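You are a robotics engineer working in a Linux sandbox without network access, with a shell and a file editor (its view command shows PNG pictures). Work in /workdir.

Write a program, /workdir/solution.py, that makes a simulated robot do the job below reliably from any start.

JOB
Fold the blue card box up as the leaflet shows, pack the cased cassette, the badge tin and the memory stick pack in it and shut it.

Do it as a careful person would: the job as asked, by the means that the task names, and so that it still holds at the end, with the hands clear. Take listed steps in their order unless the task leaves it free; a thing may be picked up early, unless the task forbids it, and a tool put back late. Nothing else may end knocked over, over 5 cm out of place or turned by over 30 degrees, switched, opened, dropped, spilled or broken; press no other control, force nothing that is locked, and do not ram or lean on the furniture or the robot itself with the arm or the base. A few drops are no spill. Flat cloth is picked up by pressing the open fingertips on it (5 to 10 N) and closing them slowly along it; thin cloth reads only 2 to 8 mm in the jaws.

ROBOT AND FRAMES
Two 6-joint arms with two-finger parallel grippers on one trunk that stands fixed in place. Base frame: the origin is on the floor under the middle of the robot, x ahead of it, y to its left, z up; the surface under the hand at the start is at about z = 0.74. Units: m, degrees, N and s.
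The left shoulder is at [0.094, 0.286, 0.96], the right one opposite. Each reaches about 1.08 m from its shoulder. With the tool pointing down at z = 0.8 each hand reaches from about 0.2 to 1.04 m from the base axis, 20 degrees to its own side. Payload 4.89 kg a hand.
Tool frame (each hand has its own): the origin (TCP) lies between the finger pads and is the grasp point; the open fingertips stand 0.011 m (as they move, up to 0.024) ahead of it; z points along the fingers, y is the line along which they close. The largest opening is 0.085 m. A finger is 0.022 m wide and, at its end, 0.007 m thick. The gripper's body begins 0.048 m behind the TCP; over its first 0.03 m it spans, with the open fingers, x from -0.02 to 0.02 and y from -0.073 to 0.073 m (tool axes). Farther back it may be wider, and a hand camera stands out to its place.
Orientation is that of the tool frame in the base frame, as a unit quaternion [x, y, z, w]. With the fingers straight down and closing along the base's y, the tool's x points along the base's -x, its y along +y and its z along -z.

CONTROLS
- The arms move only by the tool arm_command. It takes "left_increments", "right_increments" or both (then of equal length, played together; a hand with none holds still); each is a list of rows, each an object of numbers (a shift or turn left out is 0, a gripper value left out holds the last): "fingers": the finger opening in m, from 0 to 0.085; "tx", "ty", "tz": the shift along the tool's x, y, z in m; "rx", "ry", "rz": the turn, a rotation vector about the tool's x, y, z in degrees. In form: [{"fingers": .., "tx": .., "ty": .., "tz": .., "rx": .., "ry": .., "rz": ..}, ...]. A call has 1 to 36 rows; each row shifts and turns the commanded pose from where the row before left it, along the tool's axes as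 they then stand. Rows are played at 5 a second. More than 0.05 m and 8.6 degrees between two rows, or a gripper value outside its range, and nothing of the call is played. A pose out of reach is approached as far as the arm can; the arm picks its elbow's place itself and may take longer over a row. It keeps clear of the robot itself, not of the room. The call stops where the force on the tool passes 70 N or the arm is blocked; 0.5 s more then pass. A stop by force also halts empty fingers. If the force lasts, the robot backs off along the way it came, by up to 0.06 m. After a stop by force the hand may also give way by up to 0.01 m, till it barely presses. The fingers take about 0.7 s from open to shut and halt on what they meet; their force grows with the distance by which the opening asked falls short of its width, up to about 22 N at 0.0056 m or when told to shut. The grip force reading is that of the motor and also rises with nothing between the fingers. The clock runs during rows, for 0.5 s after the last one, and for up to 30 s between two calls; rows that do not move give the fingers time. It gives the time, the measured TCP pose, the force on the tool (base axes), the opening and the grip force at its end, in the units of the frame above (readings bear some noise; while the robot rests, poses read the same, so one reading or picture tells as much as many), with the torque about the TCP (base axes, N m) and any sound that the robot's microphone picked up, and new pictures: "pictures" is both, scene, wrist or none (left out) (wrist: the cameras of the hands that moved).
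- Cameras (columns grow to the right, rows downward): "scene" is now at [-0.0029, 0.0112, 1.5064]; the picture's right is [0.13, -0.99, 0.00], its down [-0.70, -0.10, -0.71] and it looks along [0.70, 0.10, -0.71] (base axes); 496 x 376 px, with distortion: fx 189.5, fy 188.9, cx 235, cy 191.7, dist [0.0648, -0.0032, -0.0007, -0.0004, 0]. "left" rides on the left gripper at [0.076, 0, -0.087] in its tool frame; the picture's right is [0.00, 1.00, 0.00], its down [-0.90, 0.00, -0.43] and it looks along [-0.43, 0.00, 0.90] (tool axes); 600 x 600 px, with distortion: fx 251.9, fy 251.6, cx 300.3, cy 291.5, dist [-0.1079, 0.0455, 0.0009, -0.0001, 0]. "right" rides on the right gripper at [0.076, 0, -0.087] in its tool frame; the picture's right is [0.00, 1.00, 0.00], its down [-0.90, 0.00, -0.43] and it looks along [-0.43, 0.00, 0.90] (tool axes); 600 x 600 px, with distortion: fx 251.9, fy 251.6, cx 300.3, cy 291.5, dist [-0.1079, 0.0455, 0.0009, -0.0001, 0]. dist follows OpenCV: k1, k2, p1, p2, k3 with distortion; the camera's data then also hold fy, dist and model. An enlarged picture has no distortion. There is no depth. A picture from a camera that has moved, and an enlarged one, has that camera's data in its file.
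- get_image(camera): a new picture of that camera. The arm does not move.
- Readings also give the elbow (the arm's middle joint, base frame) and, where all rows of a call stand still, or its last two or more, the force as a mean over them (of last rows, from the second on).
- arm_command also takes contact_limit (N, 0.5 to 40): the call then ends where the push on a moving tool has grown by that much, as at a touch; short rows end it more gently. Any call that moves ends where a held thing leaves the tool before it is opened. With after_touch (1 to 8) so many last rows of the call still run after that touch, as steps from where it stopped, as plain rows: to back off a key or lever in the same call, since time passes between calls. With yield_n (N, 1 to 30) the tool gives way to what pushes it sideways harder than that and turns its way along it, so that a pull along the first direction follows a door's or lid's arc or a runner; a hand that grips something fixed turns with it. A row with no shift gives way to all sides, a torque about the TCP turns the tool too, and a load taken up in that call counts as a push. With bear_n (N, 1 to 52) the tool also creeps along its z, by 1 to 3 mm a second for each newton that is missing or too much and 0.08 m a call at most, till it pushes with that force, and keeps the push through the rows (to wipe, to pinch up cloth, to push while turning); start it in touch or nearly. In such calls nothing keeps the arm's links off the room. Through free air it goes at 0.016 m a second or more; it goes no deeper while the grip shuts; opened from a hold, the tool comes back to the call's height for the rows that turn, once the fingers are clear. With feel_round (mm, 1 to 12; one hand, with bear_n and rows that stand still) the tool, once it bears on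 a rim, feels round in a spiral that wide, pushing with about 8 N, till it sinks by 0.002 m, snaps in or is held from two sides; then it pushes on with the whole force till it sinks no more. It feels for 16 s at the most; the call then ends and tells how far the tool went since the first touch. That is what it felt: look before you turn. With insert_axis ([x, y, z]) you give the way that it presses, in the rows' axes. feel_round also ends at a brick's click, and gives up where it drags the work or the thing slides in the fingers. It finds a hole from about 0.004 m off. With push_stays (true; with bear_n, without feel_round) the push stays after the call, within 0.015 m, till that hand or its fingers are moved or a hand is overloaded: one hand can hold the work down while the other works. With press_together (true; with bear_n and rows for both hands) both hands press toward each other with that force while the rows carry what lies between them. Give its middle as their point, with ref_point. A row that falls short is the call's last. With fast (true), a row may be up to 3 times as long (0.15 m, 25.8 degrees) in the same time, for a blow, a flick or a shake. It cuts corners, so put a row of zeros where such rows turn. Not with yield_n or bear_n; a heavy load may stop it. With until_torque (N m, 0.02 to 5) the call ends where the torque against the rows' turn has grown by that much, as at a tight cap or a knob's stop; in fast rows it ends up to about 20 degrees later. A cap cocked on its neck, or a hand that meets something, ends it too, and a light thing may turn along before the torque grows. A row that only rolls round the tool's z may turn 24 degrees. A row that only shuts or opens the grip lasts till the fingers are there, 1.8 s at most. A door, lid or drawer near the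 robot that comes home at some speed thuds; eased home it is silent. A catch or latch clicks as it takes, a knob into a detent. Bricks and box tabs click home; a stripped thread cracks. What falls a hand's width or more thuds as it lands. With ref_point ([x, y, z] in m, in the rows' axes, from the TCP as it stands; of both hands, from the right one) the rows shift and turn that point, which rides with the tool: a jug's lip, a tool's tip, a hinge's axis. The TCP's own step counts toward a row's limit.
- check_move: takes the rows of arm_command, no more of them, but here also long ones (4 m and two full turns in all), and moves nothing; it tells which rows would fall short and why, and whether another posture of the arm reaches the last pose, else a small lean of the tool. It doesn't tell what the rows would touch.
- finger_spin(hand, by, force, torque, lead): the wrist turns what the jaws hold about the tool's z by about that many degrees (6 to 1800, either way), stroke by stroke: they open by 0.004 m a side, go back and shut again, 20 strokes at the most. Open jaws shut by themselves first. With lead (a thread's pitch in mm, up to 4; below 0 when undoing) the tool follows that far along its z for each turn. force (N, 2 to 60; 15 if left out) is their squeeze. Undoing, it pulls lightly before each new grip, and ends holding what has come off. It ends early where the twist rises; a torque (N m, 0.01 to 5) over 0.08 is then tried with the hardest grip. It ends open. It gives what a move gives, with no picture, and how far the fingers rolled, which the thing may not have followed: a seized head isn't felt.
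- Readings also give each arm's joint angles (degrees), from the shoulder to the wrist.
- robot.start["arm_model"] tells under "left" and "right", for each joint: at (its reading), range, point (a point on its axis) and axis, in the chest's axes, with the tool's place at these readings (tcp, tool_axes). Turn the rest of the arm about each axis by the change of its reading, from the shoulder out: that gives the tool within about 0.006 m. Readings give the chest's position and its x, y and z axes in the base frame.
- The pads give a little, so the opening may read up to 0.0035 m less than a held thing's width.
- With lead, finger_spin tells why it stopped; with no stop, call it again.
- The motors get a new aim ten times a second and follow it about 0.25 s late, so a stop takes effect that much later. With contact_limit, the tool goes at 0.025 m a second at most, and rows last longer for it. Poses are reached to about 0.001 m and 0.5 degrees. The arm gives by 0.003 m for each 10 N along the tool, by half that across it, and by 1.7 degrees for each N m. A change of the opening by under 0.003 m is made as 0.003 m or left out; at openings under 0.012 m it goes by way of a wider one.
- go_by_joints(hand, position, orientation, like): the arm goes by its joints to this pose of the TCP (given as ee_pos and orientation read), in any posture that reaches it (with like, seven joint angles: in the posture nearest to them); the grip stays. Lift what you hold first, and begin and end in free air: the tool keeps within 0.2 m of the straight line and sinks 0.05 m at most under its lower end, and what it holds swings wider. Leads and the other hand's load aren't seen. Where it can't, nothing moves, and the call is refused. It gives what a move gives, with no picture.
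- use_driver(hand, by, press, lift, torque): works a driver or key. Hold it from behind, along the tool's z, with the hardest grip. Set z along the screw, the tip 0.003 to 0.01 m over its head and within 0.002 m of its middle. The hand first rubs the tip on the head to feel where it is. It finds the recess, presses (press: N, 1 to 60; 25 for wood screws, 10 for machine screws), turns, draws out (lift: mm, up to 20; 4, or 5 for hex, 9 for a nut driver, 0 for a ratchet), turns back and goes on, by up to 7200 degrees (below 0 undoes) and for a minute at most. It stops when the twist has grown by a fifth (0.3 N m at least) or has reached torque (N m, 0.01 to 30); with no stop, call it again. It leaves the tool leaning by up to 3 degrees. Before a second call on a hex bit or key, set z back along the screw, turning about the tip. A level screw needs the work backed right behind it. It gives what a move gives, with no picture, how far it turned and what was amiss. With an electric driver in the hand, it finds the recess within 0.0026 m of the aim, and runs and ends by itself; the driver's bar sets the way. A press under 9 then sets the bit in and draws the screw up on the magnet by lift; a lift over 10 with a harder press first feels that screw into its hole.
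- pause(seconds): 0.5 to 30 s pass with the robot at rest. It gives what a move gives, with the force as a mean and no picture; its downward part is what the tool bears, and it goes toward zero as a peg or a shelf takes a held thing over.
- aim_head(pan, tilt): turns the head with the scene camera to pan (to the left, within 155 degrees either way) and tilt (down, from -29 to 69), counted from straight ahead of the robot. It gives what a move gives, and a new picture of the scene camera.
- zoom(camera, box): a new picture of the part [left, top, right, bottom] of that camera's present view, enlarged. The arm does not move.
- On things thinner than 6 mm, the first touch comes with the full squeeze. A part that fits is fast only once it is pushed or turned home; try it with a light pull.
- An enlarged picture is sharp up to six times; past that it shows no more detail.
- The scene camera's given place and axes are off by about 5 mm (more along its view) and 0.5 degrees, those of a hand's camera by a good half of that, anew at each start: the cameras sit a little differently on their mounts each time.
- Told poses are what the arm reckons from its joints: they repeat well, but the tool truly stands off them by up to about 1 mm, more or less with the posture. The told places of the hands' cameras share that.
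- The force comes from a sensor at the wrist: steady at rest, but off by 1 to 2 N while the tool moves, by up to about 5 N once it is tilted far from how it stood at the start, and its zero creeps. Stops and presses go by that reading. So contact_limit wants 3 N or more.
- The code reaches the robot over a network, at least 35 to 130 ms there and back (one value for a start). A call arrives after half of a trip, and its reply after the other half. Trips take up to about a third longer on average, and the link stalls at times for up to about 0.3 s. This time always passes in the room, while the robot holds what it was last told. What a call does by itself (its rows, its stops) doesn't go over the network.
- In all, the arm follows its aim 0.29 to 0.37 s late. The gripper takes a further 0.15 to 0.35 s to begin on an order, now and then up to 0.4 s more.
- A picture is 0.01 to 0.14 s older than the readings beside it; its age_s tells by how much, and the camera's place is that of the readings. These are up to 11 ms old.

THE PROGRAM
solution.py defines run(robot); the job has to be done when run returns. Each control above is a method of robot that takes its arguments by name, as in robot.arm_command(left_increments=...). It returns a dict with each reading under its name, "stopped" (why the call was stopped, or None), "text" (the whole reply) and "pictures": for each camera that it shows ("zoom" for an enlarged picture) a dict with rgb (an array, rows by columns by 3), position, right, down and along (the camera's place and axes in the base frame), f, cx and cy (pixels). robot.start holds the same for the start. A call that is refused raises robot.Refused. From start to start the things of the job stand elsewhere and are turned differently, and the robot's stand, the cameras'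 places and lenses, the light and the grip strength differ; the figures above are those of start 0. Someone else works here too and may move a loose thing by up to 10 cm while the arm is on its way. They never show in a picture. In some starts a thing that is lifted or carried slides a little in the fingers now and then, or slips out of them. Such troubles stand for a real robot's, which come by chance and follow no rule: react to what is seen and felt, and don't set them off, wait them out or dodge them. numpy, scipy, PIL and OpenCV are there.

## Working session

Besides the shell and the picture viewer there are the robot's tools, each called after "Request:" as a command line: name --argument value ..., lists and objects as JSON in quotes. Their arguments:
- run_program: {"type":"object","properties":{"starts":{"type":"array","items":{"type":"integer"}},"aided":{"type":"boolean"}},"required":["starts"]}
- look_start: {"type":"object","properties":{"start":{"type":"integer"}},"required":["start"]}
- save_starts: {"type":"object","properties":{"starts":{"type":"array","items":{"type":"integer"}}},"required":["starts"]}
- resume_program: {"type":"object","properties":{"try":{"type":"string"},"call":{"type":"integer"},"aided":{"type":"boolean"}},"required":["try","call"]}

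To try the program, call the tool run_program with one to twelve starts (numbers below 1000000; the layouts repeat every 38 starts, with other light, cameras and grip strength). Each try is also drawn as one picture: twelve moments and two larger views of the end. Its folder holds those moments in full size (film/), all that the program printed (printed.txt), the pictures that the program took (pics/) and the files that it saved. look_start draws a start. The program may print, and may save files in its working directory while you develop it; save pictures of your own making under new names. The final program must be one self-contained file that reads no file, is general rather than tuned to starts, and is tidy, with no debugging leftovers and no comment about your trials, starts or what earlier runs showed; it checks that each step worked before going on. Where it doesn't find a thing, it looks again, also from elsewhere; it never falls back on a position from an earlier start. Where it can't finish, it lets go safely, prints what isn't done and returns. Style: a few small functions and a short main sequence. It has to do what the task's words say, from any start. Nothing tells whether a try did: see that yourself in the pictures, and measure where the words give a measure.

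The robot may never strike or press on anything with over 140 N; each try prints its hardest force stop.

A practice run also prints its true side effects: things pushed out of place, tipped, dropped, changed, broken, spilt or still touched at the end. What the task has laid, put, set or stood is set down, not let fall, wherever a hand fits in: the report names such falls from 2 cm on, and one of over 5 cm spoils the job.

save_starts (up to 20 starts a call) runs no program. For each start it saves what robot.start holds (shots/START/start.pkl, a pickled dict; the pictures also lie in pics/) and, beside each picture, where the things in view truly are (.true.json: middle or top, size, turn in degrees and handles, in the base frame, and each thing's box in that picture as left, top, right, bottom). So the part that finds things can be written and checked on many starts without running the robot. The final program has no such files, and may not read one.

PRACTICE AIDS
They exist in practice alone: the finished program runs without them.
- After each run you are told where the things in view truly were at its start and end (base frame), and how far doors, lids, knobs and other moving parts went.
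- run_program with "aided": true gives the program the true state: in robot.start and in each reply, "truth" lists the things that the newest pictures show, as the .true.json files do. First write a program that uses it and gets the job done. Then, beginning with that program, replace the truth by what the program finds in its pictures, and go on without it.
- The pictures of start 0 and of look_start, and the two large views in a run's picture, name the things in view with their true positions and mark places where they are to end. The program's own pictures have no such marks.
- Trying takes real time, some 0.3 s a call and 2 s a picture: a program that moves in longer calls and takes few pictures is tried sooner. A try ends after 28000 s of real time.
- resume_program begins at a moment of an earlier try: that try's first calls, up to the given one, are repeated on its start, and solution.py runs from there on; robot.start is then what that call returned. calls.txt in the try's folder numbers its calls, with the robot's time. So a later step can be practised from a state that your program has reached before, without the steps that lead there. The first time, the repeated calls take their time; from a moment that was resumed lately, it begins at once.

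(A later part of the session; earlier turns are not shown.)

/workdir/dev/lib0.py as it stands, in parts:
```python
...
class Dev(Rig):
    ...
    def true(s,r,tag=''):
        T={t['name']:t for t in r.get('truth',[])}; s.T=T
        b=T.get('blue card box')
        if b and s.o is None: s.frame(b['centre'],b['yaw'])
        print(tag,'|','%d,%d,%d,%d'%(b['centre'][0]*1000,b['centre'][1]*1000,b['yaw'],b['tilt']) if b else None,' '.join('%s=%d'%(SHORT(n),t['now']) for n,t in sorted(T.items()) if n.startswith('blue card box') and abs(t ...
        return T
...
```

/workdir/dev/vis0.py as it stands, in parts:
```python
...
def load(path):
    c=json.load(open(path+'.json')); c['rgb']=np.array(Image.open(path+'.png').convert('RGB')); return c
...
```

```bash
cd /workdir; cat src/e_things.py src/j_pack.py; cat dev/exp.py dev/exp_base.py; cat dev/mk.py; ls dev runs
```

```text
# ------------------------------------------------------------------ carrying the loose things

LOW = 30                         # things are carried this high over the table


def holding(thing):
    """Gives the function that tells the hand's pose for the thing's underside at a place and yaw,
    rolled to its left."""
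    away = thing.place - shoulder(thing.place)
    lean = np.clip((np.linalg.norm(away) - 850) / 4, 0, 20) * (unit(away) @ turn(Z, thing.yaw) @ X)
    height = max(thing.size[2] - 16, 4) + FINGER * abs(sin(lean))

    def pose(place, yaw, lift=0, opening=None, roll=0):
        position, rotation, _ = Frame(0 * Z, yaw).tip(0, 0, height, attitude(-90, lean, 180), 0, thing.size[1])
        rolled = turn(turn(Z, yaw) @ X, -roll)
        return Pose(place + rolled @ position + Z * (lift + thing.size[1] / 2 * sin(roll)), rolled @ rotation, opening)
    return pose


def is_held(arms, thing):
    return abs(arms.opening(LEFT) - thing.size[1] + 1) < 4


def draw_out(bench, thing):
    """Draw a thing that the fingers cannot get round into the open, with the fingertips on its top."""
    bench.stand_off()
    points = np.vstack([bench.clutter(0.45), border_points(placements(bench.box), slice(None), 0 * IS_CUT)[:, :2]])
    offsets = (points - thing.place[:2] - [thing.size[2] / 2, 0]) @ turn(Z, thing.yaw)[:2, :2]
    others = points[(np.abs(offsets) > np.array(thing.size[:2]) / 2 + 12).any(1)]
    spots = [thing.place + 40 * turn(Z, angle) @ X for angle in range(0, 360, 15)]
    spot = min((spot for spot in spots if spot[0] > min(bench.edge + 60, thing.place[0])),
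               key=lambda spot: np.exp(-((others - spot[:2]) ** 2).sum(1) / 60 ** 2).sum())
    top = Frame(thing.place, thing.yaw).tip(0, 0, thing.size[2], attitude(-90), 8)
    bench.arms.move({LEFT: raised(top, 100)})
    bench.arms.press(LEFT, top, 10)
    bench.arms.move({LEFT: Pose(bench.arms.aim[LEFT].position + spot - thing.place)}, step=10, limit=20)


def pick_up(bench, thing):
    """Take a thing across its width and lift it a little. Gives False, with an empty hand, if that fails."""
    arms, pose = bench.arms, holding(thing)
    opening = min(thing.size[1] + 18, WIDE)
    arms.move({LEFT: pose(thing.place, thing.yaw, 90 - thing.size[2] / 2, opening)})
    if arms.move({LEFT: pose(thing.place, thing.yaw)}, step=5, limit=7):
        again = bench.seen_from_above(thing.name, thing.place)
        if again and np.linalg.norm(again.place - thing.place) < 6:
            draw_out(bench, again)
        return False
    arms.grip(LEFT, 0)
    if is_held(arms, thing):
        lost = arms.move({LEFT: pose(thing.place, thing.yaw, LOW)}, step=10, carrying=True)
        if not lost and is_held(arms, thing):
            return True
        arms.move({LEFT: pose(thing.place, thing.yaw)}, step=3, limit=5)
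    arms.grip(LEFT, opening)
    return False


def carry(bench, name, path):
    """Move the held thing along a path; False if it leaves the fingers."""
    arms, width = bench.arms, bench.arms.opening(LEFT)
    if arms.move({LEFT: path}, step=25, twist=6, carrying=True) or arms.opening(LEFT) < width - 5:
        bench.last_seen[name] = bench.spot(*arms.fingertip(LEFT)[:2])
        return False
    return True


def set_down(bench, thing, pose):
    """Lower the held thing until it stands on something, and let go."""
    bench.arms.move({LEFT: raised(pose, 16)}, step=5, limit=5)
    bench.arms.move({LEFT: raised(pose, -4)}, step=1.5, limit=4)
    bench.arms.grip(LEFT, thing.size[1] + 10)
    bench.last_seen[thing.name] = bench.spot(*pose.position[:2])
    bench.rise()


def free_spot(bench, clutter, least_y, wanted_y):
    """A place along the table's front edge with room for a thing and the fingers."""
    spots = [np.array([bench.edge + x, y]) for x in (70, 80, 90) for y in np.arange(least_y, 700, 10)]
    spots = [spot for spot in spots if np.linalg.norm((clutter - spot) / [70, 60], axis=1).min(initial=9) > 1]
    if not spots:
        raise Trouble('there is no room to put a thing aside')
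    return bench.spot(*min(spots, key=lambda spot: abs(spot[1] - wanted_y) + spot[0] / 10))


def put_aside(bench, thing, spot):
    pose = holding(thing)
    if pick_up(bench, thing) and carry(bench, thing.name, [
            pose(bench.spot(spot[0], thing.place[1]), 0, LOW), pose(spot, 0, LOW)]):
        set_down(bench, thing, pose(spot, 0))


# ------------------------------------------------------------------ packing

BERTHS = {CASSETTE: (43, 6, 90), TIN: (-41, 34, 90), PACK: (-41, -25, 0)}     # u, v and yaw in the box


def put_in(bench, thing):
    """Carry a thing over the wall and lay it in its berth. A standing cassette is leaned over and let down."""
    arms, frame, pose = bench.arms, bench.frame, holding(thing)
    u, v, yaw = BERTHS[thing.name]
    roll = 58 if thing.size[2] > RIM else 0
    berth, yaw = frame.point(80 if roll else u, v, CARD), frame.yaw + yaw
    if not pick_up(bench, thing):
        return
    near = berth + unit(thing.place - berth) * min(np.linalg.norm(thing.place - berth), 230)
    if carry(bench, thing.name, [pose(near, thing.yaw, LOW), pose(near, thing.yaw, RIM + 15),
                                 pose(berth, yaw, RIM + 15, roll=roll)]):
        arms.move({LEFT: pose(berth, yaw, 14, roll=roll)}, step=5, limit=6)
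        arms.move({LEFT: pose(berth, yaw, -3, roll=roll)}, step=1.5, limit=4)
        down = arms.aim[LEFT]
        if roll:
            arms.move({LEFT: [raised(down, lift)._replace(opening=opening) for opening, lift in
                              ((30, 1), (45, 1), (60, 2), (72, 3), (WIDE, 5)) for _ in range(3)]})
            arms.move({LEFT: down._replace(position=down.position + 5 * Z - 7 * frame.axes[:, 0])}, step=3)
        else:
            arms.grip(LEFT, thing.size[1] + 9)
        bench.last_seen[thing.name] = frame.point(u, v, CARD)
    bench.rise()


def is_packed(bench, thing):
    """Does the thing lie low and within the walls?"""
    corners = bench.frame.local(thing.place + thing_solid(thing.name, thing.size) @ turn(Z, thing.yaw).T)
    return thing.size[2] < 40 and (np.abs(corners[:, :2] - [0, 3]) < [95, 73]).all()


def pack(bench, name):
    for _ in range(7):
        thing = bench.seen_from_above(name, bench.last_seen[name]) or bench.locate(name)
        if is_packed(bench, thing):
            return
        put_in(bench, thing)
        bench.look()
    raise Trouble('the %s could not be laid in the box' % name)


def pack_things(bench):
    """pack the cassette, the tin and the memory stick pack"""
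    for name in 2 * list(BERTHS):                # the second round finds them all still in
        pack(bench, name)
def shirt(b,tag=''):
    b.close_up([b.spot(580,-720),b.spot(860,-230)],10); T=G['spy'].T; t=T.get('teal t-shirt'); x=T.get('blue card box')
    s=''
    if t:
        P=np.array([t['centre']]+t['own_corners']+[t['neck']])*1000
        if 'P0' not in G: G['P0']=P; log('shirt0',P[:,:2].ravel())
        s=str((P-G['P0'])[0,:2])+str(np.linalg.norm(P-G['P0'],axis=1)[1:])
    log('shirt',tag,s,x and (x['centre'][:2],x['yaw']),*['%s=%.0f/z%.0f'%(SHORT(n[14:]),u['now'],1000*u['centre'][2]) for n,u in sorted(T.items()) if n.startswith('blue card box ') and 'now' in u and (abs(u['now'])>2 or u['centre'][2]>0.7435)])
def safe(f,*a,**k):
    try: return f(*a,**k)
    except Trouble as e: log('TROUBLE',str(e)[:70],state())
def exp(bench):
    arms=bench.arms
    bench.look(); bench.stand_off(); shirt(bench)
    c=bench.square(*bench.frame.point(-15,212)[:2])
    hold=c.tip(0,0,CARD+5,attitude(-90,35,255),0)
    arms.move({LEFT:raised(hold,60)})
    arms.press(LEFT,hold,14)
    arms.move({LEFT:Pose(arms.aim[LEFT].position+Y*70)},step=8); log(state('predrag')); shirt(bench)
    t=G['spy'].T['teal t-shirt']; tip=np.array(t['own_corners'][3])*1000; log('tip',tip)
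    held=attitude(180,15,90)
    c=bench.square(tip[0]-3,tip[1]-20)
    at=lambda u,z,o=None:c.tip(u,0,z,held,o,0)
    arms.move({RIGHT: [at(0,130,55), at(0,55)]})
    arms.move({RIGHT: at(0,CARD+1)}, step=5)
    arms.grip(RIGHT, 0); log(state('pinched')); shirt(bench)
    safe(arms.push,LEFT,arms.aim[LEFT],-Z,36)
    for z in range(14,171,7):
        r=safe(arms.move,{RIGHT: at(0.25*z, z)}, step=2)
        log(state('up%d'%z))
        if np.linalg.norm(arms.force(RIGHT))>50 or np.linalg.norm(arms.force(LEFT))>65 or arms.opening(RIGHT)<0.7: break
        if z%35==0: shirt(bench)
    shirt(bench)
    arms.move({RIGHT: at(65,30)},step=8); arms.grip(RIGHT,WIDE); arms.lift(RIGHT,870)
    arms.move({LEFT:raised(arms.aim[LEFT],20)},step=2); bench.stand_off(); shirt(bench)
def shirt(b,tag=''):
    b.close_up([b.spot(580,-720),b.spot(860,-230)],10); T=G['spy'].T; t=T.get('teal t-shirt'); x=T.get('blue card box')
    s=''
    if t:
        P=np.array([t['centre']]+t['own_corners']+[t['neck']])*1000
        if 'P0' not in G: G['P0']=P; log('shirt0',P[:,:2].ravel())
        s=str((P-G['P0'])[0,:2])+str(np.linalg.norm(P-G['P0'],axis=1)[1:])
    log('shirt',tag,s,x and (x['centre'][:2],x['yaw']),*['%s=%.0f/z%.0f'%(SHORT(n[14:]),u['now'],1000*u['centre'][2]) for n,u in sorted(T.items()) if n.startswith('blue card box ') and 'now' in u and (abs(u['now'])>2 or u['centre'][2]>0.7435)])
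import sys,glob,pickle,base64
# mk.py step1,step2,... [runno]   (with runno: resume before step1)
ALL='survey make_room free_blank bring_blank fold_sides fold_ears crease_inner_wall fold_front fold_back fold_lid_flaps pack_things shut_lid'.split()
a=sys.argv[1]
if ':' in a:
    i,j=a.split(':'); todo=ALL[ALL.index(i) if i else 0:ALL.index(j)+1 if j else None]
    if j and j!=ALL[-1]: nxt=ALL[ALL.index(j)+1]; todo=todo+[nxt+'?']
else: todo=a.split(',')
src=''.join(open(f).read() for f in sorted(glob.glob('/workdir/src/[a-y]_*.py')))
n,st=0,''
if len(sys.argv)>2:
    r,_,s=sys.argv[2].partition('_'); d=glob.glob('/workdir/runs/%03d_start%s'%(int(r),s or '*'))[0]
    n,S=pickle.load(open(d+'/state_%s.pkl'%(sys.argv[3] if len(sys.argv)>3 else todo[0]),'rb')); st=base64.b64encode(pickle.dumps(S)).decode(); print('resume',d.split('/')[-1],'call',n)
extra=''
if todo[-1].endswith('?'):
    todo[-1]=todo[-1][:-1]; extra='\ndef %s(b): pass\n'%todo[-1]
import os
ex=open('/workdir/dev/exp.py').read() if os.environ.get('EXP') else ''
open('/workdir/solution.py','w').write(src+'\nCALL0=%d\nSTATE=%r\nTODO=%r\n'%(n,st,todo)+open('/workdir/dev/hooks.py').read()+ex+extra)
dev:
all.sh
ds.py
e1.py
e10.py
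e11.py
e12.py
e13.py
e14.py
e15.py
e16.py
e17.py
e18.py
e19.py
e2.py
e3.py
e4.py
e5.py
e6.py
e7.py
e8.py
e9.py
exp.py
exp_base.py
exp_shirt.py
f1.py
f2.py
f3.py
f4.py
f5.py
final.sh
hooks.py
ik.py
lay.py
lg.sh
lg2.sh
lib0.py
mk.py
mk.sh
mont.py
off.py
pl.sh
sh.py
t1.py
t10.py
t11.py
t12.py
t13.py
t14.py
t15.py
t16.py
t2.py
t3.py
t4.py
t5.py
t6.py
t7.py
t8.py
t9.py
vis0.py
x1.py
x2.py

runs:
002_start0
003_start0
004_start0
005_start17
006_start17
007_start17
008_start17
009_start17
010_start17
011_start17
012_start17
013_start17
014_start17
015_start17
016_start17
017_start17
018_start17
019_start17
020_start17
021_start17
022_start17
023_start17
024_start17
025_start17
026_start17
027_start17
028_start17
029_start17
030_start17
031_start17
032_start17
033_start17
034_start1
034_start13
034_start18
035_start17
036_start13
037_start13
038_start13
039_start13
040_start13
041_start13
042_start1
042_start10
042_start8
043_start1
044_start1
045_start0
045_start11
045_start12
045_start2
045_start4
045_start7
047_start4
048_start2
048_start41
048_start43
048_start44
048_start47
048_start52
048_start54
048_start7
049_start41
050_start41
051_start2
052_start47
053_start47
054_start47
055_start47
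056_start47
057_start47
058_start47
059_start47
060_start47
061_start47
062_start47
063_start47
064_start47
```

```bash
cd /workdir; ls shots | tr '\n' ' '; ls shots/13 shots/13/pics 2>/dev/null; ls runs/048_start47 runs/048_start47/pics | head -50; cat dev/hooks.py; cat dev/off.py | head -60
```

```text
0 1 10 11 12 13 14 15 16 17 18 19 2 3 38 39 4 40 41 42 43 44 45 46 47 48 49 5 50 51 52 53 54 55 56 57 6 7 8 9 shots/13:
pics
start.pkl

shots/13/pics:
000_left.json
000_left.png
000_left.true.json
000_right.json
000_right.png
000_right.true.json
000_scene.json
000_scene.png
000_scene.true.json
runs/048_start47:
calls.txt
film
film.png
full.txt
log.txt
pics
printed.txt
solution.py
state_bring_blank.pkl
state_make_room.pkl

runs/048_start47/pics:
000_left.json
000_left.png
000_right.json
000_right.png
000_scene.json
000_scene.png
002_scene.json
002_scene.png
003_zoom.json
003_zoom.png
005_zoom.json
005_zoom.png
014_zoom.json
014_zoom.png
016_zoom.json
016_zoom.png
018_left.json
018_left.png
021_left.json
021_left.png
023_left.json
023_left.png
027_zoom.json
027_zoom.png
029_zoom.json
029_zoom.png
031_zoom.json
031_zoom.png
034_zoom.json
034_zoom.png
037_left.json
037_left.png
039_zoom.json
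039_zoom.png
042_left.json
042_left.png
056_zoom.json

# ---- dev only
import sys, pickle, base64, time, functools
np.set_printoptions(precision=1, suppress=True, linewidth=200)
SHORT=lambda n:''.join(w[0] for w in n.split()) if ' ' in n else n
class Spy:
    def __init__(s,robot): s.r=robot; s.start=robot.start; s.Refused=robot.Refused; s.n=CALL0; s.T={}; s.t=0
    def __getattr__(s,k):
        def call(**kw):
            r=getattr(s.r,k)(**kw); s.n+=1; s.t=r.get('time_s',s.t)
            if 'truth' in r and r.get('pictures'): s.T={t['name']:t for t in r['truth']}
            if r.get('stopped') and 'as much as was asked' not in r['stopped']: log('  STOP',r['stopped'][:90])
            for l in r['text'].split('\n'):
                if l.startswith('heard'): log('  ',l)
                elif k=='arm_command' and not r.get('stopped') and l.strip() and not l.startswith(('left_','right_','time_s','chest','head pan','stops so','left joints','right joints','stopped','truth')): log('  NOTE',l[:200])
            return r
        return call
LOG=open('log.txt','w'); FULL=open('full.txt','w'); G={}
def log(*a):
    for f in (LOG,FULL): print(G['spy'].n if G else '',*a,file=f,flush=True)
def state(tag=''):
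    b=G['bench']; f=lambda v:','.join('%.0f'%x for x in v); F=b.frame
    return tag+' '+' '.join('%s[%s]F[%s]w%.0f'%(NAME[h][0].upper(),f(F.local(b.arms.fingertip(h))),f(b.arms.force(h)@F.axes),b.arms.opening(h)) for h in NAME)
def truth_line(b):
    T=G['spy'].T; t=T.get('blue card box'); x=b.box
    s='%.1f,%.1f,%.1f'%(x['x'],x['y'],x['yaw'])
    if t: s+=' T(%d,%d,%d,%d)'%(round(t['centre'][0]*1000),round(t['centre'][1]*1000),t['yaw'],t['tilt'])
    for n in PANELS:
        u=T.get('blue card box '+n.replace('wing','lid wing').replace('flap','lid flap')); tv=u['now'] if u else None
        if n in G.get('cr',()) or (tv is not None and abs(tv-x[n])>4): s+=' %s=%.0f'%(SHORT(n),x[n])+('/%.0f'%tv if tv is not None else '')
    return s
def peek(tag):
    b=G['bench']; b.close_up(panel_corners(b.box),50); T=G['spy'].T; t=T.get('blue card box')
    log(state(tag),'|',t and '%d,%d,%d,%d'%(round(t['centre'][0]*1000),round(t['centre'][1]*1000),t['yaw'],t['tilt']),*['%s=%.0f'%(SHORT(n[14:]),u['now']) for n,u in sorted(T.items()) if n.startswith('blue card box ') and 'now' in u and (not G.get('show') or SHORT(n[14:]) in G['show'])])
def wrap(owner,name,after):
    fn=owner[name] if isinstance(owner,dict) else getattr(owner,name)
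    @functools.wraps(fn)
    def w(*a,**k):
        r=fn(*a,**k); after(r,*a,**k); return r
    owner.__setitem__(name,w) if isinstance(owner,dict) else setattr(owner,name,w)
def _ag(r,*a,**k): G['ag']=r
wrap(globals(),'agreement',_ag)
_meas=Bench.measure; _cu=Bench.close_up
def _cu2(b,*a): G['view']=_cu(b,*a); return G['view']
Bench.close_up=_cu2
def _meas2(b,cr,reaches):
    before=dict(b.box); r=_meas(b,cr,reaches)
    if cr or not r: pickle.dump((G['view'].picture,dict(b.mounts),before,cr,reaches,G['spy'].T),open('m%03d.pkl'%G['spy'].n,'wb'))
    return r
Bench.measure=_meas2
def _m(r,b,cr,*a): G['cr']=cr; log('look' if r else 'LOOK FAILED','%.2f'%(G['ag'][0]/max(G['ag'][1],1)),truth_line(b))
wrap(Bench,'measure',_m)
wrap(Bench,'calibrate',lambda r,b:log('calibrated',truth_line(b),b.mounts['scene'],b.mounts['left'],'z %.1f'%b.box['z']))
wrap(Bench,'find_edge',lambda r,b:log('edge',b.edge))
def _s(r,b,name,place,*a):
    t=G['spy'].T.get(name); log('above',name[:5],r and '%.2f %s %s %.0f'%(r.score,r.size,r.place[:2],r.yaw),'T',t and (np.array(t['centre'])*1000,t['yaw'],t['tilt']),'' if r else place)
wrap(Bench,'seen_from_above',_s)
wrap(Arms,'move',lambda r,a,*x,**k:print(G['spy'].n,state(sys._getframe(2).f_code.co_name+':%d'%sys._getframe(2).f_lineno),r or '',file=FULL,flush=True))
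wrap(globals(),'pick_up',lambda r,b,t,*a:log('pick',r,'w%.1f'%b.arms.opening(LEFT)))
def run(robot):
    import traceback
    G['spy']=spy=Spy(robot); G['bench']=b=Bench(spy)
    steps=[globals()[n] for n in TODO]
    if STATE:
        S=pickle.loads(base64.b64decode(STATE)); pic=S.pop('pic'); b.arms.aim=S.pop('aim'); b.arms.aim={h:Pose(*p) for h,p in b.arms.aim.items()}; b.slack=PLACE; b.__dict__.update(S); b.scene=View({**pic,'rgb':np.zeros((376,496,3),np.uint8)},'scene',b.mounts)
    for st in steps:
        log('==',st.__name__,'t=%.0f'%spy.t)
        if b.scene: pickle.dump((spy.n,{**{k:v for k,v in b.__dict__.items() if k not in('robot','arms','scene')},'pic':{k:v for k,v in b.scene.picture.items() if k!='rgb'},'aim':{h:tuple(p) for h,p in b.arms.aim.items()}}),open('state_%s.pkl'%st.__name__,'wb'))
        try: st(b)
        except Exception as e:
            log('FAILED',traceback.format_exc()[-700:]); print('FAILED in',st.__name__,repr(e)); return
    log('done t=%.0f'%spy.t)
def stop(b): pass
import pickle,json,glob,sys
from PIL import Image
for f in sorted(glob.glob('/workdir/src/[a-d]_*.py')): exec(open(f).read())
np.set_printoptions(precision=1,suppress=True,linewidth=200)
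def pic(path):
    j=json.load(open(path+'.json')); j['rgb']=np.array(Image.open(path+'.png').convert('RGB')); return j
def state(run,step): return pickle.load(open(glob.glob('/workdir/runs/%s/state_%s.pkl'%(run,step))[0],'rb'))[1]
def draw(view,box,k=1.0):
    im=cv2.resize(view.picture['rgb'],None,fx=k,fy=k,interpolation=cv2.INTER_CUBIC)
    ch,fa,no,px,off=find_edges(view,box,3); P=view.project(border_points(placements(box),ch,fa))
    for p,o in zip(P,off): cv2.circle(im,tuple(np.int32(((p+.5)*k-.5)*16)),16,(0,255,0) if abs(o)<1 else (255,255,0) if np.isfinite(o) else (255,0,0),-1,cv2.LINE_AA,4)
    return im
```

```bash
cd /workdir; python3 - <<'E'
from PIL import Image
import json
ims=[]
for s in (3,9,10,13,5,14):
    im=Image.open(f'shots/{s}/pics/000_scene.png').convert('RGB').crop((130,90,490,270)).resize((900,450),Image.LANCZOS); ims.append(im)
    T=json.load(open(f'shots/{s}/pics/000_scene.true.json'))
    T=T if isinstance(T,list) else T.get('things',T)
    for t in T:
        if t['name'] in('teal t-shirt','blue card box'): print(s,{k:v for k,v in t.items() if k not in('box',)})
W=Image.new('RGB',(1800,1350))
for i,im in enumerate(ims): W.paste(im,(900*(i%2),450*(i//2)))
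W.save('pics/m.png')
E
```

```text
3 {'name': 'blue card box', 'centre': [0.732, -0.173, 0.742], 'size': [0.193, 0.153, 0.003], 'yaw': 161.0, 'tilt': 0, 'foot_top_z': [0.74, 0.743]}
9 {'name': 'blue card box', 'centre': [0.646, -0.172, 0.742], 'size': [0.193, 0.153, 0.003], 'yaw': 162.0, 'tilt': 0, 'foot_top_z': [0.74, 0.744]}
10 {'name': 'blue card box', 'centre': [0.644, -0.154, 0.742], 'size': [0.193, 0.153, 0.003], 'yaw': -171.0, 'tilt': 0, 'foot_top_z': [0.74, 0.743]}
13 {'name': 'blue card box', 'centre': [0.71, -0.218, 0.742], 'size': [0.193, 0.153, 0.003], 'yaw': 168.0, 'tilt': 0, 'foot_top_z': [0.74, 0.743]}
5 {'name': 'blue card box', 'centre': [0.647, -0.253, 0.742], 'size': [0.193, 0.153, 0.003], 'yaw': -120.0, 'tilt': 0, 'foot_top_z': [0.74, 0.744]}
5 {'name': 'teal t-shirt', 'centre': [0.675, -0.558, 0.766], 'corners': [[0.551, -0.591, 0.746], [0.682, -0.691, 0.769], [0.789, -0.523, 0.743], [0.653, -0.415, 0.756]], 'top_z': 0.821, 'own_corners': [[0.62, -0.581, 0.746], [0.646, -0.534, 0.742], [0.684, -0.591, 0.741], [0.665, -0.416, 0.749]], 'lies_open': 0.2, 'neck': [0.715, -0.52, 0.742]}
14 {'name': 'blue card box', 'centre': [0.667, 0.021, 0.742], 'size': [0.193, 0.153, 0.003], 'yaw': -168.0, 'tilt': 0, 'foot_top_z': [0.74, 0.743]}
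```

View /workdir/pics/m.png

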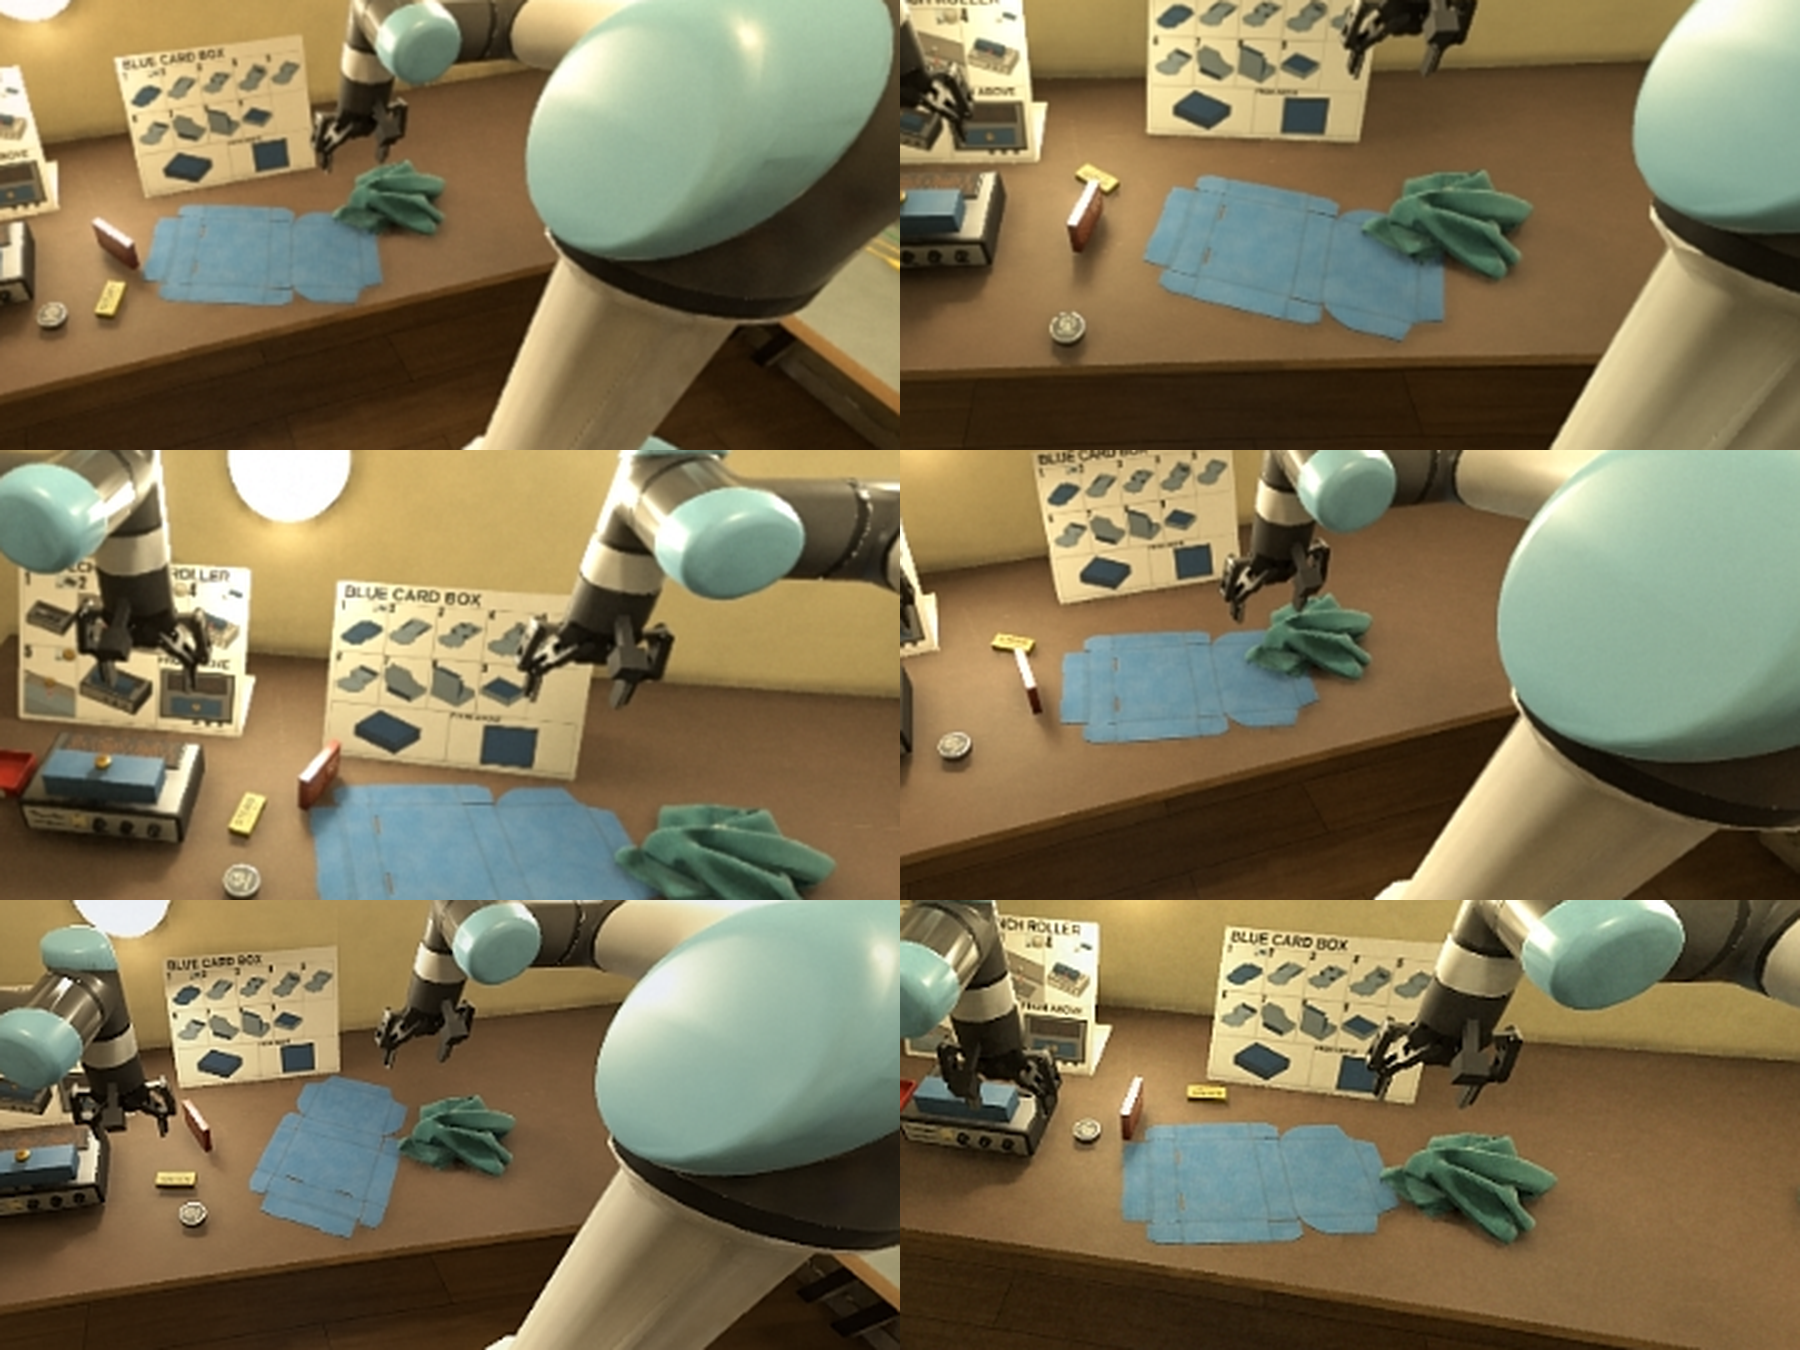

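```bash
cd /workdir; cat dev/sh.py dev/mont.py; ls runs/064_start47/pics; cat runs/064_start47/log.txt | cut -c1-200; python3 dev/sh.py
```

```text
import glob,json,sys
from PIL import Image, ImageDraw
run=sorted(glob.glob('/workdir/runs/*'))[-1] if len(sys.argv)<2 else glob.glob('/workdir/runs/%s'%sys.argv[1])[0]
fs=sorted(glob.glob(run+'/pics/*_zoom.png')); f0=json.load(open(fs[-1][:-4]+'.json'))['f']
fs=[f for f in fs if abs(json.load(open(f[:-4]+'.json'))['f']/f0-1)<0.03][-12:]
W=Image.new('RGB',(1400,265*((len(fs)+3)//4)))
for k,f in enumerate(fs):
    i=Image.open(f).convert('RGB').resize((350,265),Image.LANCZOS); ImageDraw.Draw(i).text((3,3),f[-12:-9],fill=(255,255,0)); W.paste(i,((k%4)*350,(k//4)*265))
W.save('/workdir/pics/m.png')
import sys,glob
from PIL import Image, ImageDraw
# mont.py run kind cols width [indices]
run=sorted(glob.glob('/workdir/runs/*'))[-1] if sys.argv[1]=='last' else glob.glob('/workdir/runs/%03d_*'%int(sys.argv[1]))[0]
fs=sorted(f for k in sys.argv[2].split(',') for f in glob.glob(run+'/pics/*_%s.png'%k))
cols=int(sys.argv[3]); w=int(sys.argv[4])
if len(sys.argv)>5:
    sel=sys.argv[5]
    fs=eval('fs[%s]'%sel) if ':' in sel else [fs[int(i)] for i in sel.split(',')]
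ims=[Image.open(f).convert('RGB') for f in fs]
ims=[i.resize((w,int(i.height*w/i.width)),Image.LANCZOS) for i in ims]
h=max(i.height for i in ims)
W=Image.new('RGB',(w*cols,h*((len(ims)+cols-1)//cols)))
for k,(i,f) in enumerate(zip(ims,fs)):
    ImageDraw.Draw(i).text((3,3),f.split('/')[-1][:-4],fill=(255,255,0))
    W.paste(i,((k%cols)*w,(k//cols)*h))
W.save('/workdir/pics/m.png'); print(run,len(fs),W.size)
140_left.json
140_left.png
142_zoom.json
142_zoom.png
144_zoom.json
144_zoom.png
153_zoom.json
153_zoom.png
158_zoom.json
158_zoom.png
167_zoom.json
167_zoom.png
174_zoom.json
174_zoom.png
183_zoom.json
183_zoom.png
111 == exp t=0
113 look 0.72 644.9,-172.3,-198.4 T(646,-172,162,0)
115 shirt   ([0.646, -0.172], 162.0) lf=-0/z745
122 predrag L[7,146,6]F[-3,4,12]w0 R[224,419,301]F[-1,0,-0]w85
123 shirt0 [ 667. -485.  617. -523.  642. -482.  684. -539.  669. -304.  705. -447.]
123 shirt  [0. 0.][0. 0. 0. 0. 0.] ([0.659, -0.11], 158.0) lf=2/z744
123 tip [ 669. -304.  752.]
126 pinched L[7,145,7]F[-3,-0,12]w0 R[-68,141,9]F[0,4,12]w3
127 shirt  [0. 2.][ 0.   0.   0.  24.5  2.2] ([0.659, -0.107], 158.0) lf=1/z744
131 up14 L[5,142,5]F[-1,-9,41]w0 R[-67,145,15]F[-1,5,1]w3
132 up21 L[5,142,5]F[3,-11,48]w0 R[-67,146,20]F[0,6,-4]w3
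133 up28 L[5,142,6]F[-5,-8,35]w0 R[-67,149,25]F[-1,7,-10]w3
134 up35 L[5,142,5]F[2,-11,42]w0 R[-67,151,30]F[-0,7,-14]w3
135 shirt  [1. 3.][ 0.   1.   0.  35.6  4.1] ([0.646, -0.1], 163.0) lbe=1/z744
136 up42 L[4,142,5]F[5,-11,49]w0 R[-68,152,37]F[-0,5,-14]w2
137 up49 L[4,142,6]F[1,-10,41]w0 R[-67,154,43]F[0,6,-19]w2
138 up56 L[4,142,6]F[-5,-8,39]w0 R[-68,155,49]F[-1,5,-20]w2
139 up63 L[4,143,6]F[-1,-10,44]w0 R[-68,157,55]F[-1,5,-24]w2
140   STOP stopped in row 4 (right hand): the held thing left the tool; the commanded pose is now the
141 up70 L[4,144,5]F[3,-10,39]w0 R[-73,154,70]F[-0,0,-0]w0
142 shirt  [0. 3.][ 0.   1.   0.  36.9  4.1] ([0.642, -0.1], 164.0)
149 shirt   ([0.64, -0.102], 164.0) lf=0/z744
149 done t=295
```

View /workdir/pics/m.png

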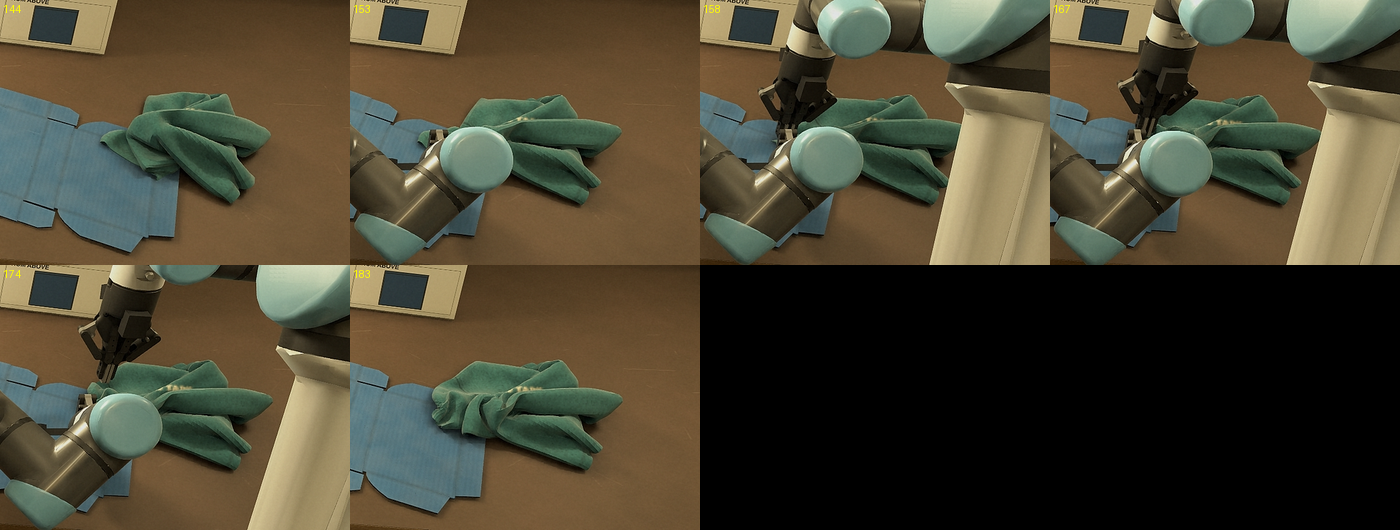

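```bash
cd /workdir; cat src/g_fold.py src/i_lid.py
```

```text
# ------------------------------------------------------------------ folding the tray

def pinch_side(bench, z, lean):
    """Take the right side wall between the right hand's fingers; False if it is not there."""
    arms, tilt = bench.arms, bench.box['base']
    arms.move({RIGHT: [wall_pose(bench.frame, tilt, 110, lean, 40), wall_pose(bench.frame, tilt, z, lean, 40)]})
    arms.grip(RIGHT, 0)
    if not 1 < arms.opening(RIGHT) < 8:
        arms.grip(RIGHT, 40)
        return False
    return True


def wall_pose(frame, tilt, z, lean, opening=None):
    """The right hand astride the right side wall, z above the tray's floor, with the tray tilted."""
    back, up = -10 - 76.5, z - CARD / 2
    return frame.tip(97, 76.5 + back * cos(tilt) + up * sin(tilt), CARD / 2 - back * sin(tilt) + up * cos(tilt),
                     attitude(0, lean - tilt, 270), opening, 0)


def slide(bench, x, y):
    """Bring the box to x, y, square to the table, by its right side wall."""
    goal = bench.square(x, y)
    for _ in range(4):
        if np.linalg.norm((bench.frame.origin - goal.origin) / [2, 6, 1]) < 1 and abs(bench.box['yaw'] + 90) < 1:
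            return
        if pinch_side(bench, 14, 0):
            bench.arms.move({RIGHT: wall_pose(goal, 0, 14, 0)}, step=15, twist=5)
            bench.arms.grip(RIGHT, 40)
            bench.box.update(x=x, y=y, yaw=-90.0)
        bench.look()
    raise Trouble('the box could not be slid into place')


def bend(bench, name, goal, over, wait, stroke, also=()):
    """Repeat a folding stroke, each time farther, until the crease rests at its goal."""
    for _ in range(4):
        stroke(over, wait)
        bench.box[name] = goal + 2.0
        bench.look(name, *also)
        if bench.box[name] >= goal:
            return
        if bench.box[name] > goal / 2:
            over, wait = min(over + (goal + 2 - bench.box[name]) / 0.6, max(over, 170)), wait + 3
    if bench.box[name] < goal - 10:
        raise Trouble('the %s springs back to %.0f degrees' % (name, bench.box[name]))


def raise_panel(bench, name, worker, length, radius, holder_lean=20, force=24):
    """The stroke for a panel that lies flat on the table: one hand holds the card down behind its crease,
    the other lifts the free edge by friction, gets under it and bends it over."""
    arms, holder = bench.arms, -worker
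    outline, away = PANELS[name][1], -NORMALS[name][0]

    def stroke(over, wait):
        middle = outline[:2].mean(0) if 'wing' not in name else [outline[0, 0], 207, 0]
        crease = Frame(bench.frame.point(*middle[:2]), bench.box['yaw'] + np.degrees(np.arctan2(away[1], away[0])))
        hold = crease.tip(-128, 0, CARD + FINGER * sin(holder_lean), attitude(-90, holder_lean, 180), WIDE)

        def upright(u, z):
            return crease.tip(u + FINGER, 0, z, attitude(90))

        def leaning(u, z):
            return crease.tip(u + 10.6, 0, z - 2.8, attitude(90, 15, 0))

        def on_face(angle, at, below=0):
            return leaning(at * cos(angle) + 1.5 * sin(angle) - below * sin(15),
                           1.5 + at * sin(angle) - 1.5 * cos(angle) - below * cos(15))

        arms.move({worker: upright(length + 11, 90), holder: raised(hold, 85)})
        arms.press(holder, hold, 38)
        if bench.box[name] < 15:
            arms.move({worker: upright(length + 11, 6)})
            arms.move({worker: upright(length + 11, -1.5)}, step=3)
            arms.push(worker, upright(length, -1.5), -crease.axes[:, 0], force)
            overdrive = (arms.pose(worker).position - arms.aim[worker].position) @ crease.axes[:, 0]
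            arms.move({worker: [upright((length - overdrive) * cos(a), (length - overdrive) * sin(a))
                                for a in range(7, 58, 7)]})
            arms.move({worker: [upright((length + 3) * cos(50), length * sin(50)),
                                upright(length + 8, 0.73 * length)]}, step=5)
        arms.move({worker: leaning(length + 5, 7)}, step=10)
        arms.move({worker: [on_face(a, length, length - radius) for a in range(22, 76, 6)]
                   + [on_face(a, radius) for a in np.linspace(78, over, 10)]})
        arms.wait(wait)
        arms.move({worker: [on_face(a, radius) for a in np.linspace(over, 70, 8)] + [leaning(30, 90)]})
        arms.move({holder: raised(hold, 6)}, step=5)
    return stroke


def fold_sides(bench):
    """fold the side walls up"""
    for hand in (RIGHT, LEFT):
        side = NAME[hand] + ' side'
        bend(bench, side, 83, 151, 12, raise_panel(bench, side, hand, 45.5, 35),
             (NAME[hand] + ' front ear', NAME[hand] + ' back ear'))
        slide(bench, bench.edge + SIDES_BACK, working_y(bench))


def turn_ear(bench, hand, end):
    """The stroke that turns an ear of a raised side inward; then it nudges the side upright again."""
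    arms = bench.arms

    def stroke(over, wait):
        frame, outward_azimuth = bench.frame, 90 - 90 * hand
        held = attitude(90 * hand, 5, outward_azimuth)
        hold = frame.tip(-40 * hand, 0, CARD + FINGER * sin(20), attitude(-90 * hand, 20, outward_azimuth + 180), WIDE)

        def on_ear(angle, z=20):
            normal = np.array([cos(angle), sin(angle)])
            u, v = ([99 - 34 * sin(angle), 73.5 + 34 * cos(angle)] + 1.5 * normal
                    + np.clip(3 * normal, -1, 1) * [10.5, 11])
            return frame.tip(hand * u, end * v, z, held)

        arms.move({hand: on_ear(-35, 90), -hand: raised(hold, 85)})
        arms.press(-hand, hold, 25)
        arms.move({hand: [on_ear(-35)] + [on_ear(a) for a in np.linspace(-35, over, 22)]})
        arms.wait(wait)
        arms.move({hand: [on_ear(a) for a in np.linspace(over, 65, 8)] + [on_ear(65, 70)]
                   + [frame.tip(122 * hand, 0, z, held) for z in (70, 30)]})
        arms.move({hand: [frame.tip(u * hand, 0, 30, held) for u in (106, 122)]}, step=4)
        arms.move({-hand: raised(hold, 6)}, step=5)
    return stroke


def fold_ears(bench):
    """turn the four ears in"""
    for hand in (RIGHT, LEFT):
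        for end, ear in ((-1, ' front ear'), (1, ' back ear')):
            bend(bench, NAME[hand] + ear, 84, 160, 5, turn_ear(bench, hand, end), [NAME[hand] + ' side'])


# ------------------------------------------------------------------ the lid

LID_X = 509                      # where the base's middle is while the lid's flaps are folded: both arms reach them
LID = 143.2                      # the lid's length


def fold_back(bench):
    """crease the back wall by tipping the tray over it"""
    arms = bench.arms

    def stroke(over, wait):
        if not pinch_side(bench, 20, 35):
            return
        frame, tilt, over = bench.square(LID_X, working_y(bench)), bench.box['base'], min(over, 94)
        hold = frame.tip(-10, 112, 8, attitude(-90, 30, 125))
        arms.move({RIGHT: wall_pose(frame, tilt, 20, 35)}, step=15)
        bench.box.update(x=LID_X, y=working_y(bench), yaw=-90.0)
        arms.move({LEFT: [frame.tip(-120, 110, 170, attitude(-90)), raised(hold, 80)]})
        arms.press(LEFT, hold, 22)
        arms.move({RIGHT: [wall_pose(frame, a, 20, 35) for a in np.linspace(tilt, over, 20)]})
        arms.wait(wait)
        arms.move({RIGHT: [wall_pose(frame, a, 20, 35) for a in np.linspace(over, 56, 7)]})
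        arms.grip(RIGHT, 40)
        arms.move({RIGHT: wall_pose(frame, 56, 100, 35)})
        arms.move({LEFT: raised(hold, 6)}, step=5)
        arms.move({LEFT: frame.tip(-60, 160, 130, attitude(-90, 30, 125))})

    bend(bench, 'base', 36, 92, 10, stroke)


def fold_lid_flaps(bench):
    """fold the lid's wings and flap, and stand the tray on its floor again"""
    for hand in (RIGHT, LEFT):
        wing = NAME[hand] + ' wing'
        bend(bench, wing, 42, 95, 1, raise_panel(bench, wing, hand, 37, 28))
    bend(bench, 'flap', 78, 142, 10, raise_panel(bench, 'flap', RIGHT, 37.8, 28, 10, 28))
    for _ in range(3):
        bench.look('base')
        if pinch_side(bench, 20, 20):
            tilt, x = bench.box['base'], max(574, bench.edge + 95)
            bench.arms.move({RIGHT: [wall_pose(bench.frame, a, 20, 20) for a in np.linspace(tilt, 0, 9)]})
            bench.arms.move({RIGHT: wall_pose(bench.square(x, working_y(bench)), 0, 20, 20)}, step=15)
            bench.arms.grip(RIGHT, 40)
            bench.box.update({'x': x, 'y': working_y(bench), 'yaw': -90.0, 'base': 0.0, 'back wall': tilt})
            return bench.look('back wall')
    raise Trouble('the tipped tray could not be taken hold of')


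def lid_axes(back, lid):
    """The middle of the lid's crease, the way along the lid and its outer normal, in the box's frame."""
    return (np.array([0, 76.5 + 45.8 * cos(back), 1.5 + 45.8 * sin(back)]),
            np.array([0, cos(back + lid), sin(back + lid)]), np.array([0, sin(back + lid), -cos(back + lid)]))


def behind_lid(frame, back, lid, u=58, clear=0):
    """The shut right fingers hanging behind the lid's end."""
    crease, along, _ = lid_axes(back, lid)
    radius = LID - 23 / along[2]
    return frame.tip(u, crease[1] + max(LID * along[1], radius * along[1]) + 11.5 + clear,
                     crease[2] + radius * along[2] - clear / 2, attitude(0, 5, 90))


def astride_lid(frame, hand, lid, out=0, up=0):
    """Open jaws across a side of the lid: one fingertip on the lid, the other pad on the wing."""
    crease, along, normal = lid_axes(90, lid)
    opening, outward_axis = 56, hand * X * sin(18) + normal * cos(18)
    z, x = -outward_axis * cos(30) - along * sin(30), along * cos(30) - outward_axis * sin(30)
    across, tips = normal * sin(18) - hand * X * cos(18), z * finger_reach(opening)
    place = np.linalg.solve([normal, across, along], [
        normal @ (crease - tips - across * opening / 2 - x * FINGER) + 1.5,
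        across @ (crease + hand * X * 94.5 + normal * 0.5) + opening / 2, along @ (crease - tips) + 100])
    return Pose(frame.point(*place + hand * X * out + normal * up),
                frame.axes @ np.column_stack([x, np.cross(z, x), z]), opening)


def raise_lid(bench):
    """Stand the back wall up and bring the lid forward, until both hands are astride it."""
    arms, frame, back, lid = bench.arms, bench.frame, bench.box['back wall'], bench.box['lid']

    def steadying(clear):
        return frame.tip(-20, -78 - clear * sin(35), 48 + clear * cos(35), attitude(0, 35, 270))

    arms.move({LEFT: steadying(60), RIGHT: frame.tip(180, 110, 190, attitude(0, 5, 90))})
    arms.move({LEFT: steadying(6), RIGHT: behind_lid(frame, back, lid, 180, 20)})
    arms.move({LEFT: steadying(-4)}, step=3)
    arms.move({RIGHT: behind_lid(frame, back, lid, 58, 20)}, step=20)
    arms.move({RIGHT: [behind_lid(frame, a, lid) for a in np.linspace(back - 5, 90, 12)]
               + [behind_lid(frame, 90, a) for a in np.linspace(lid, 40, 11)]}, step=8)
    arms.wait(3)
    arms.move({RIGHT: behind_lid(frame, 90, 30)}, step=6)
    arms.move({LEFT: steadying(40)}, step=10)
    arms.move({LEFT: [frame.tip(-170, -90, 130, attitude(0, 25, 180), 56), astride_lid(frame, LEFT, 30, 70, 30),
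                      astride_lid(frame, LEFT, 30, 26, 15)]})
    arms.move({LEFT: astride_lid(frame, LEFT, 30, 26)}, step=4)
    arms.move({RIGHT: behind_lid(frame, 90, 15)}, step=10)
    arms.move({RIGHT: [astride_lid(frame, RIGHT, 30, 40, 30), astride_lid(frame, RIGHT, 30, 26, 15)]})
    arms.move({RIGHT: astride_lid(frame, RIGHT, 30, 26)}, step=4)


def tuck_wings(bench):
    """Press the wings in and lower them between the walls; False if they catch. The right hand stays on the lid."""
    arms, frame = bench.arms, bench.frame

    def both(stages, **options):
        return arms.move({hand: [astride_lid(frame, hand, *stage) for stage in stages] for hand in NAME},
                         step=4, **options)

    both([(30, 0), (30, -5)])
    if both([(lid, -5) for lid in range(33, 55, 3)], limit=12):
        both([(30, -5), (30, 26), (30, 40, 50)])
        return False
    both([(56, 5), (60, 16), (68, 16)])
    arms.move({LEFT: [astride_lid(frame, LEFT, 68, 20, 15), astride_lid(frame, LEFT, 68, 50, 60)]}, step=20)
    return True


def tuck_flap(bench):
    """The left fingers guide the flap behind the front wall while the right hand presses the lid home."""
    arms, frame = bench.arms, bench.frame
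    arms.move({LEFT: [poking(frame, -30, -130, 110, 35), poking(frame, -30, -85, 72, 35)]}, step=20)
    arms.move({LEFT: poking(frame, -30, -64, 70, 35)}, step=3)
    jammed = arms.move({RIGHT: [astride_lid(frame, RIGHT, lid, 16) for lid in (71, 74, 77, 80)],
                        LEFT: [poking(frame, -30, -64, z, 35) for z in (66, 62, 61, 61)]}, step=4, limit=12)
    arms.move({LEFT: poking(frame, -30, -110, 90, 35)}, step=10)
    if not jammed and not arms.move({RIGHT: [astride_lid(frame, RIGHT, lid, 16) for lid in (84, 88, 92.5)]},
                                    step=4, limit=15):
        arms.wait(10)
    arms.move({RIGHT: raised(arms.aim[RIGHT], 20)}, step=4)


def shut_lid(bench):
    """shut the lid with its wings and flap inside"""
    bench.look('back wall')
    for _ in range(4):
        raise_lid(bench)
        if tuck_wings(bench):
            tuck_flap(bench)
            bench.box.update(dict.fromkeys(carried_by('back wall'), 90.0))
        bench.step_aside()
        bench.arms.wait(10)
        bench.look('back wall', 'lid')
        if min(bench.box['back wall'], bench.box['lid']) > 85:
            return
    raise Trouble('the lid does not stay shut')
```

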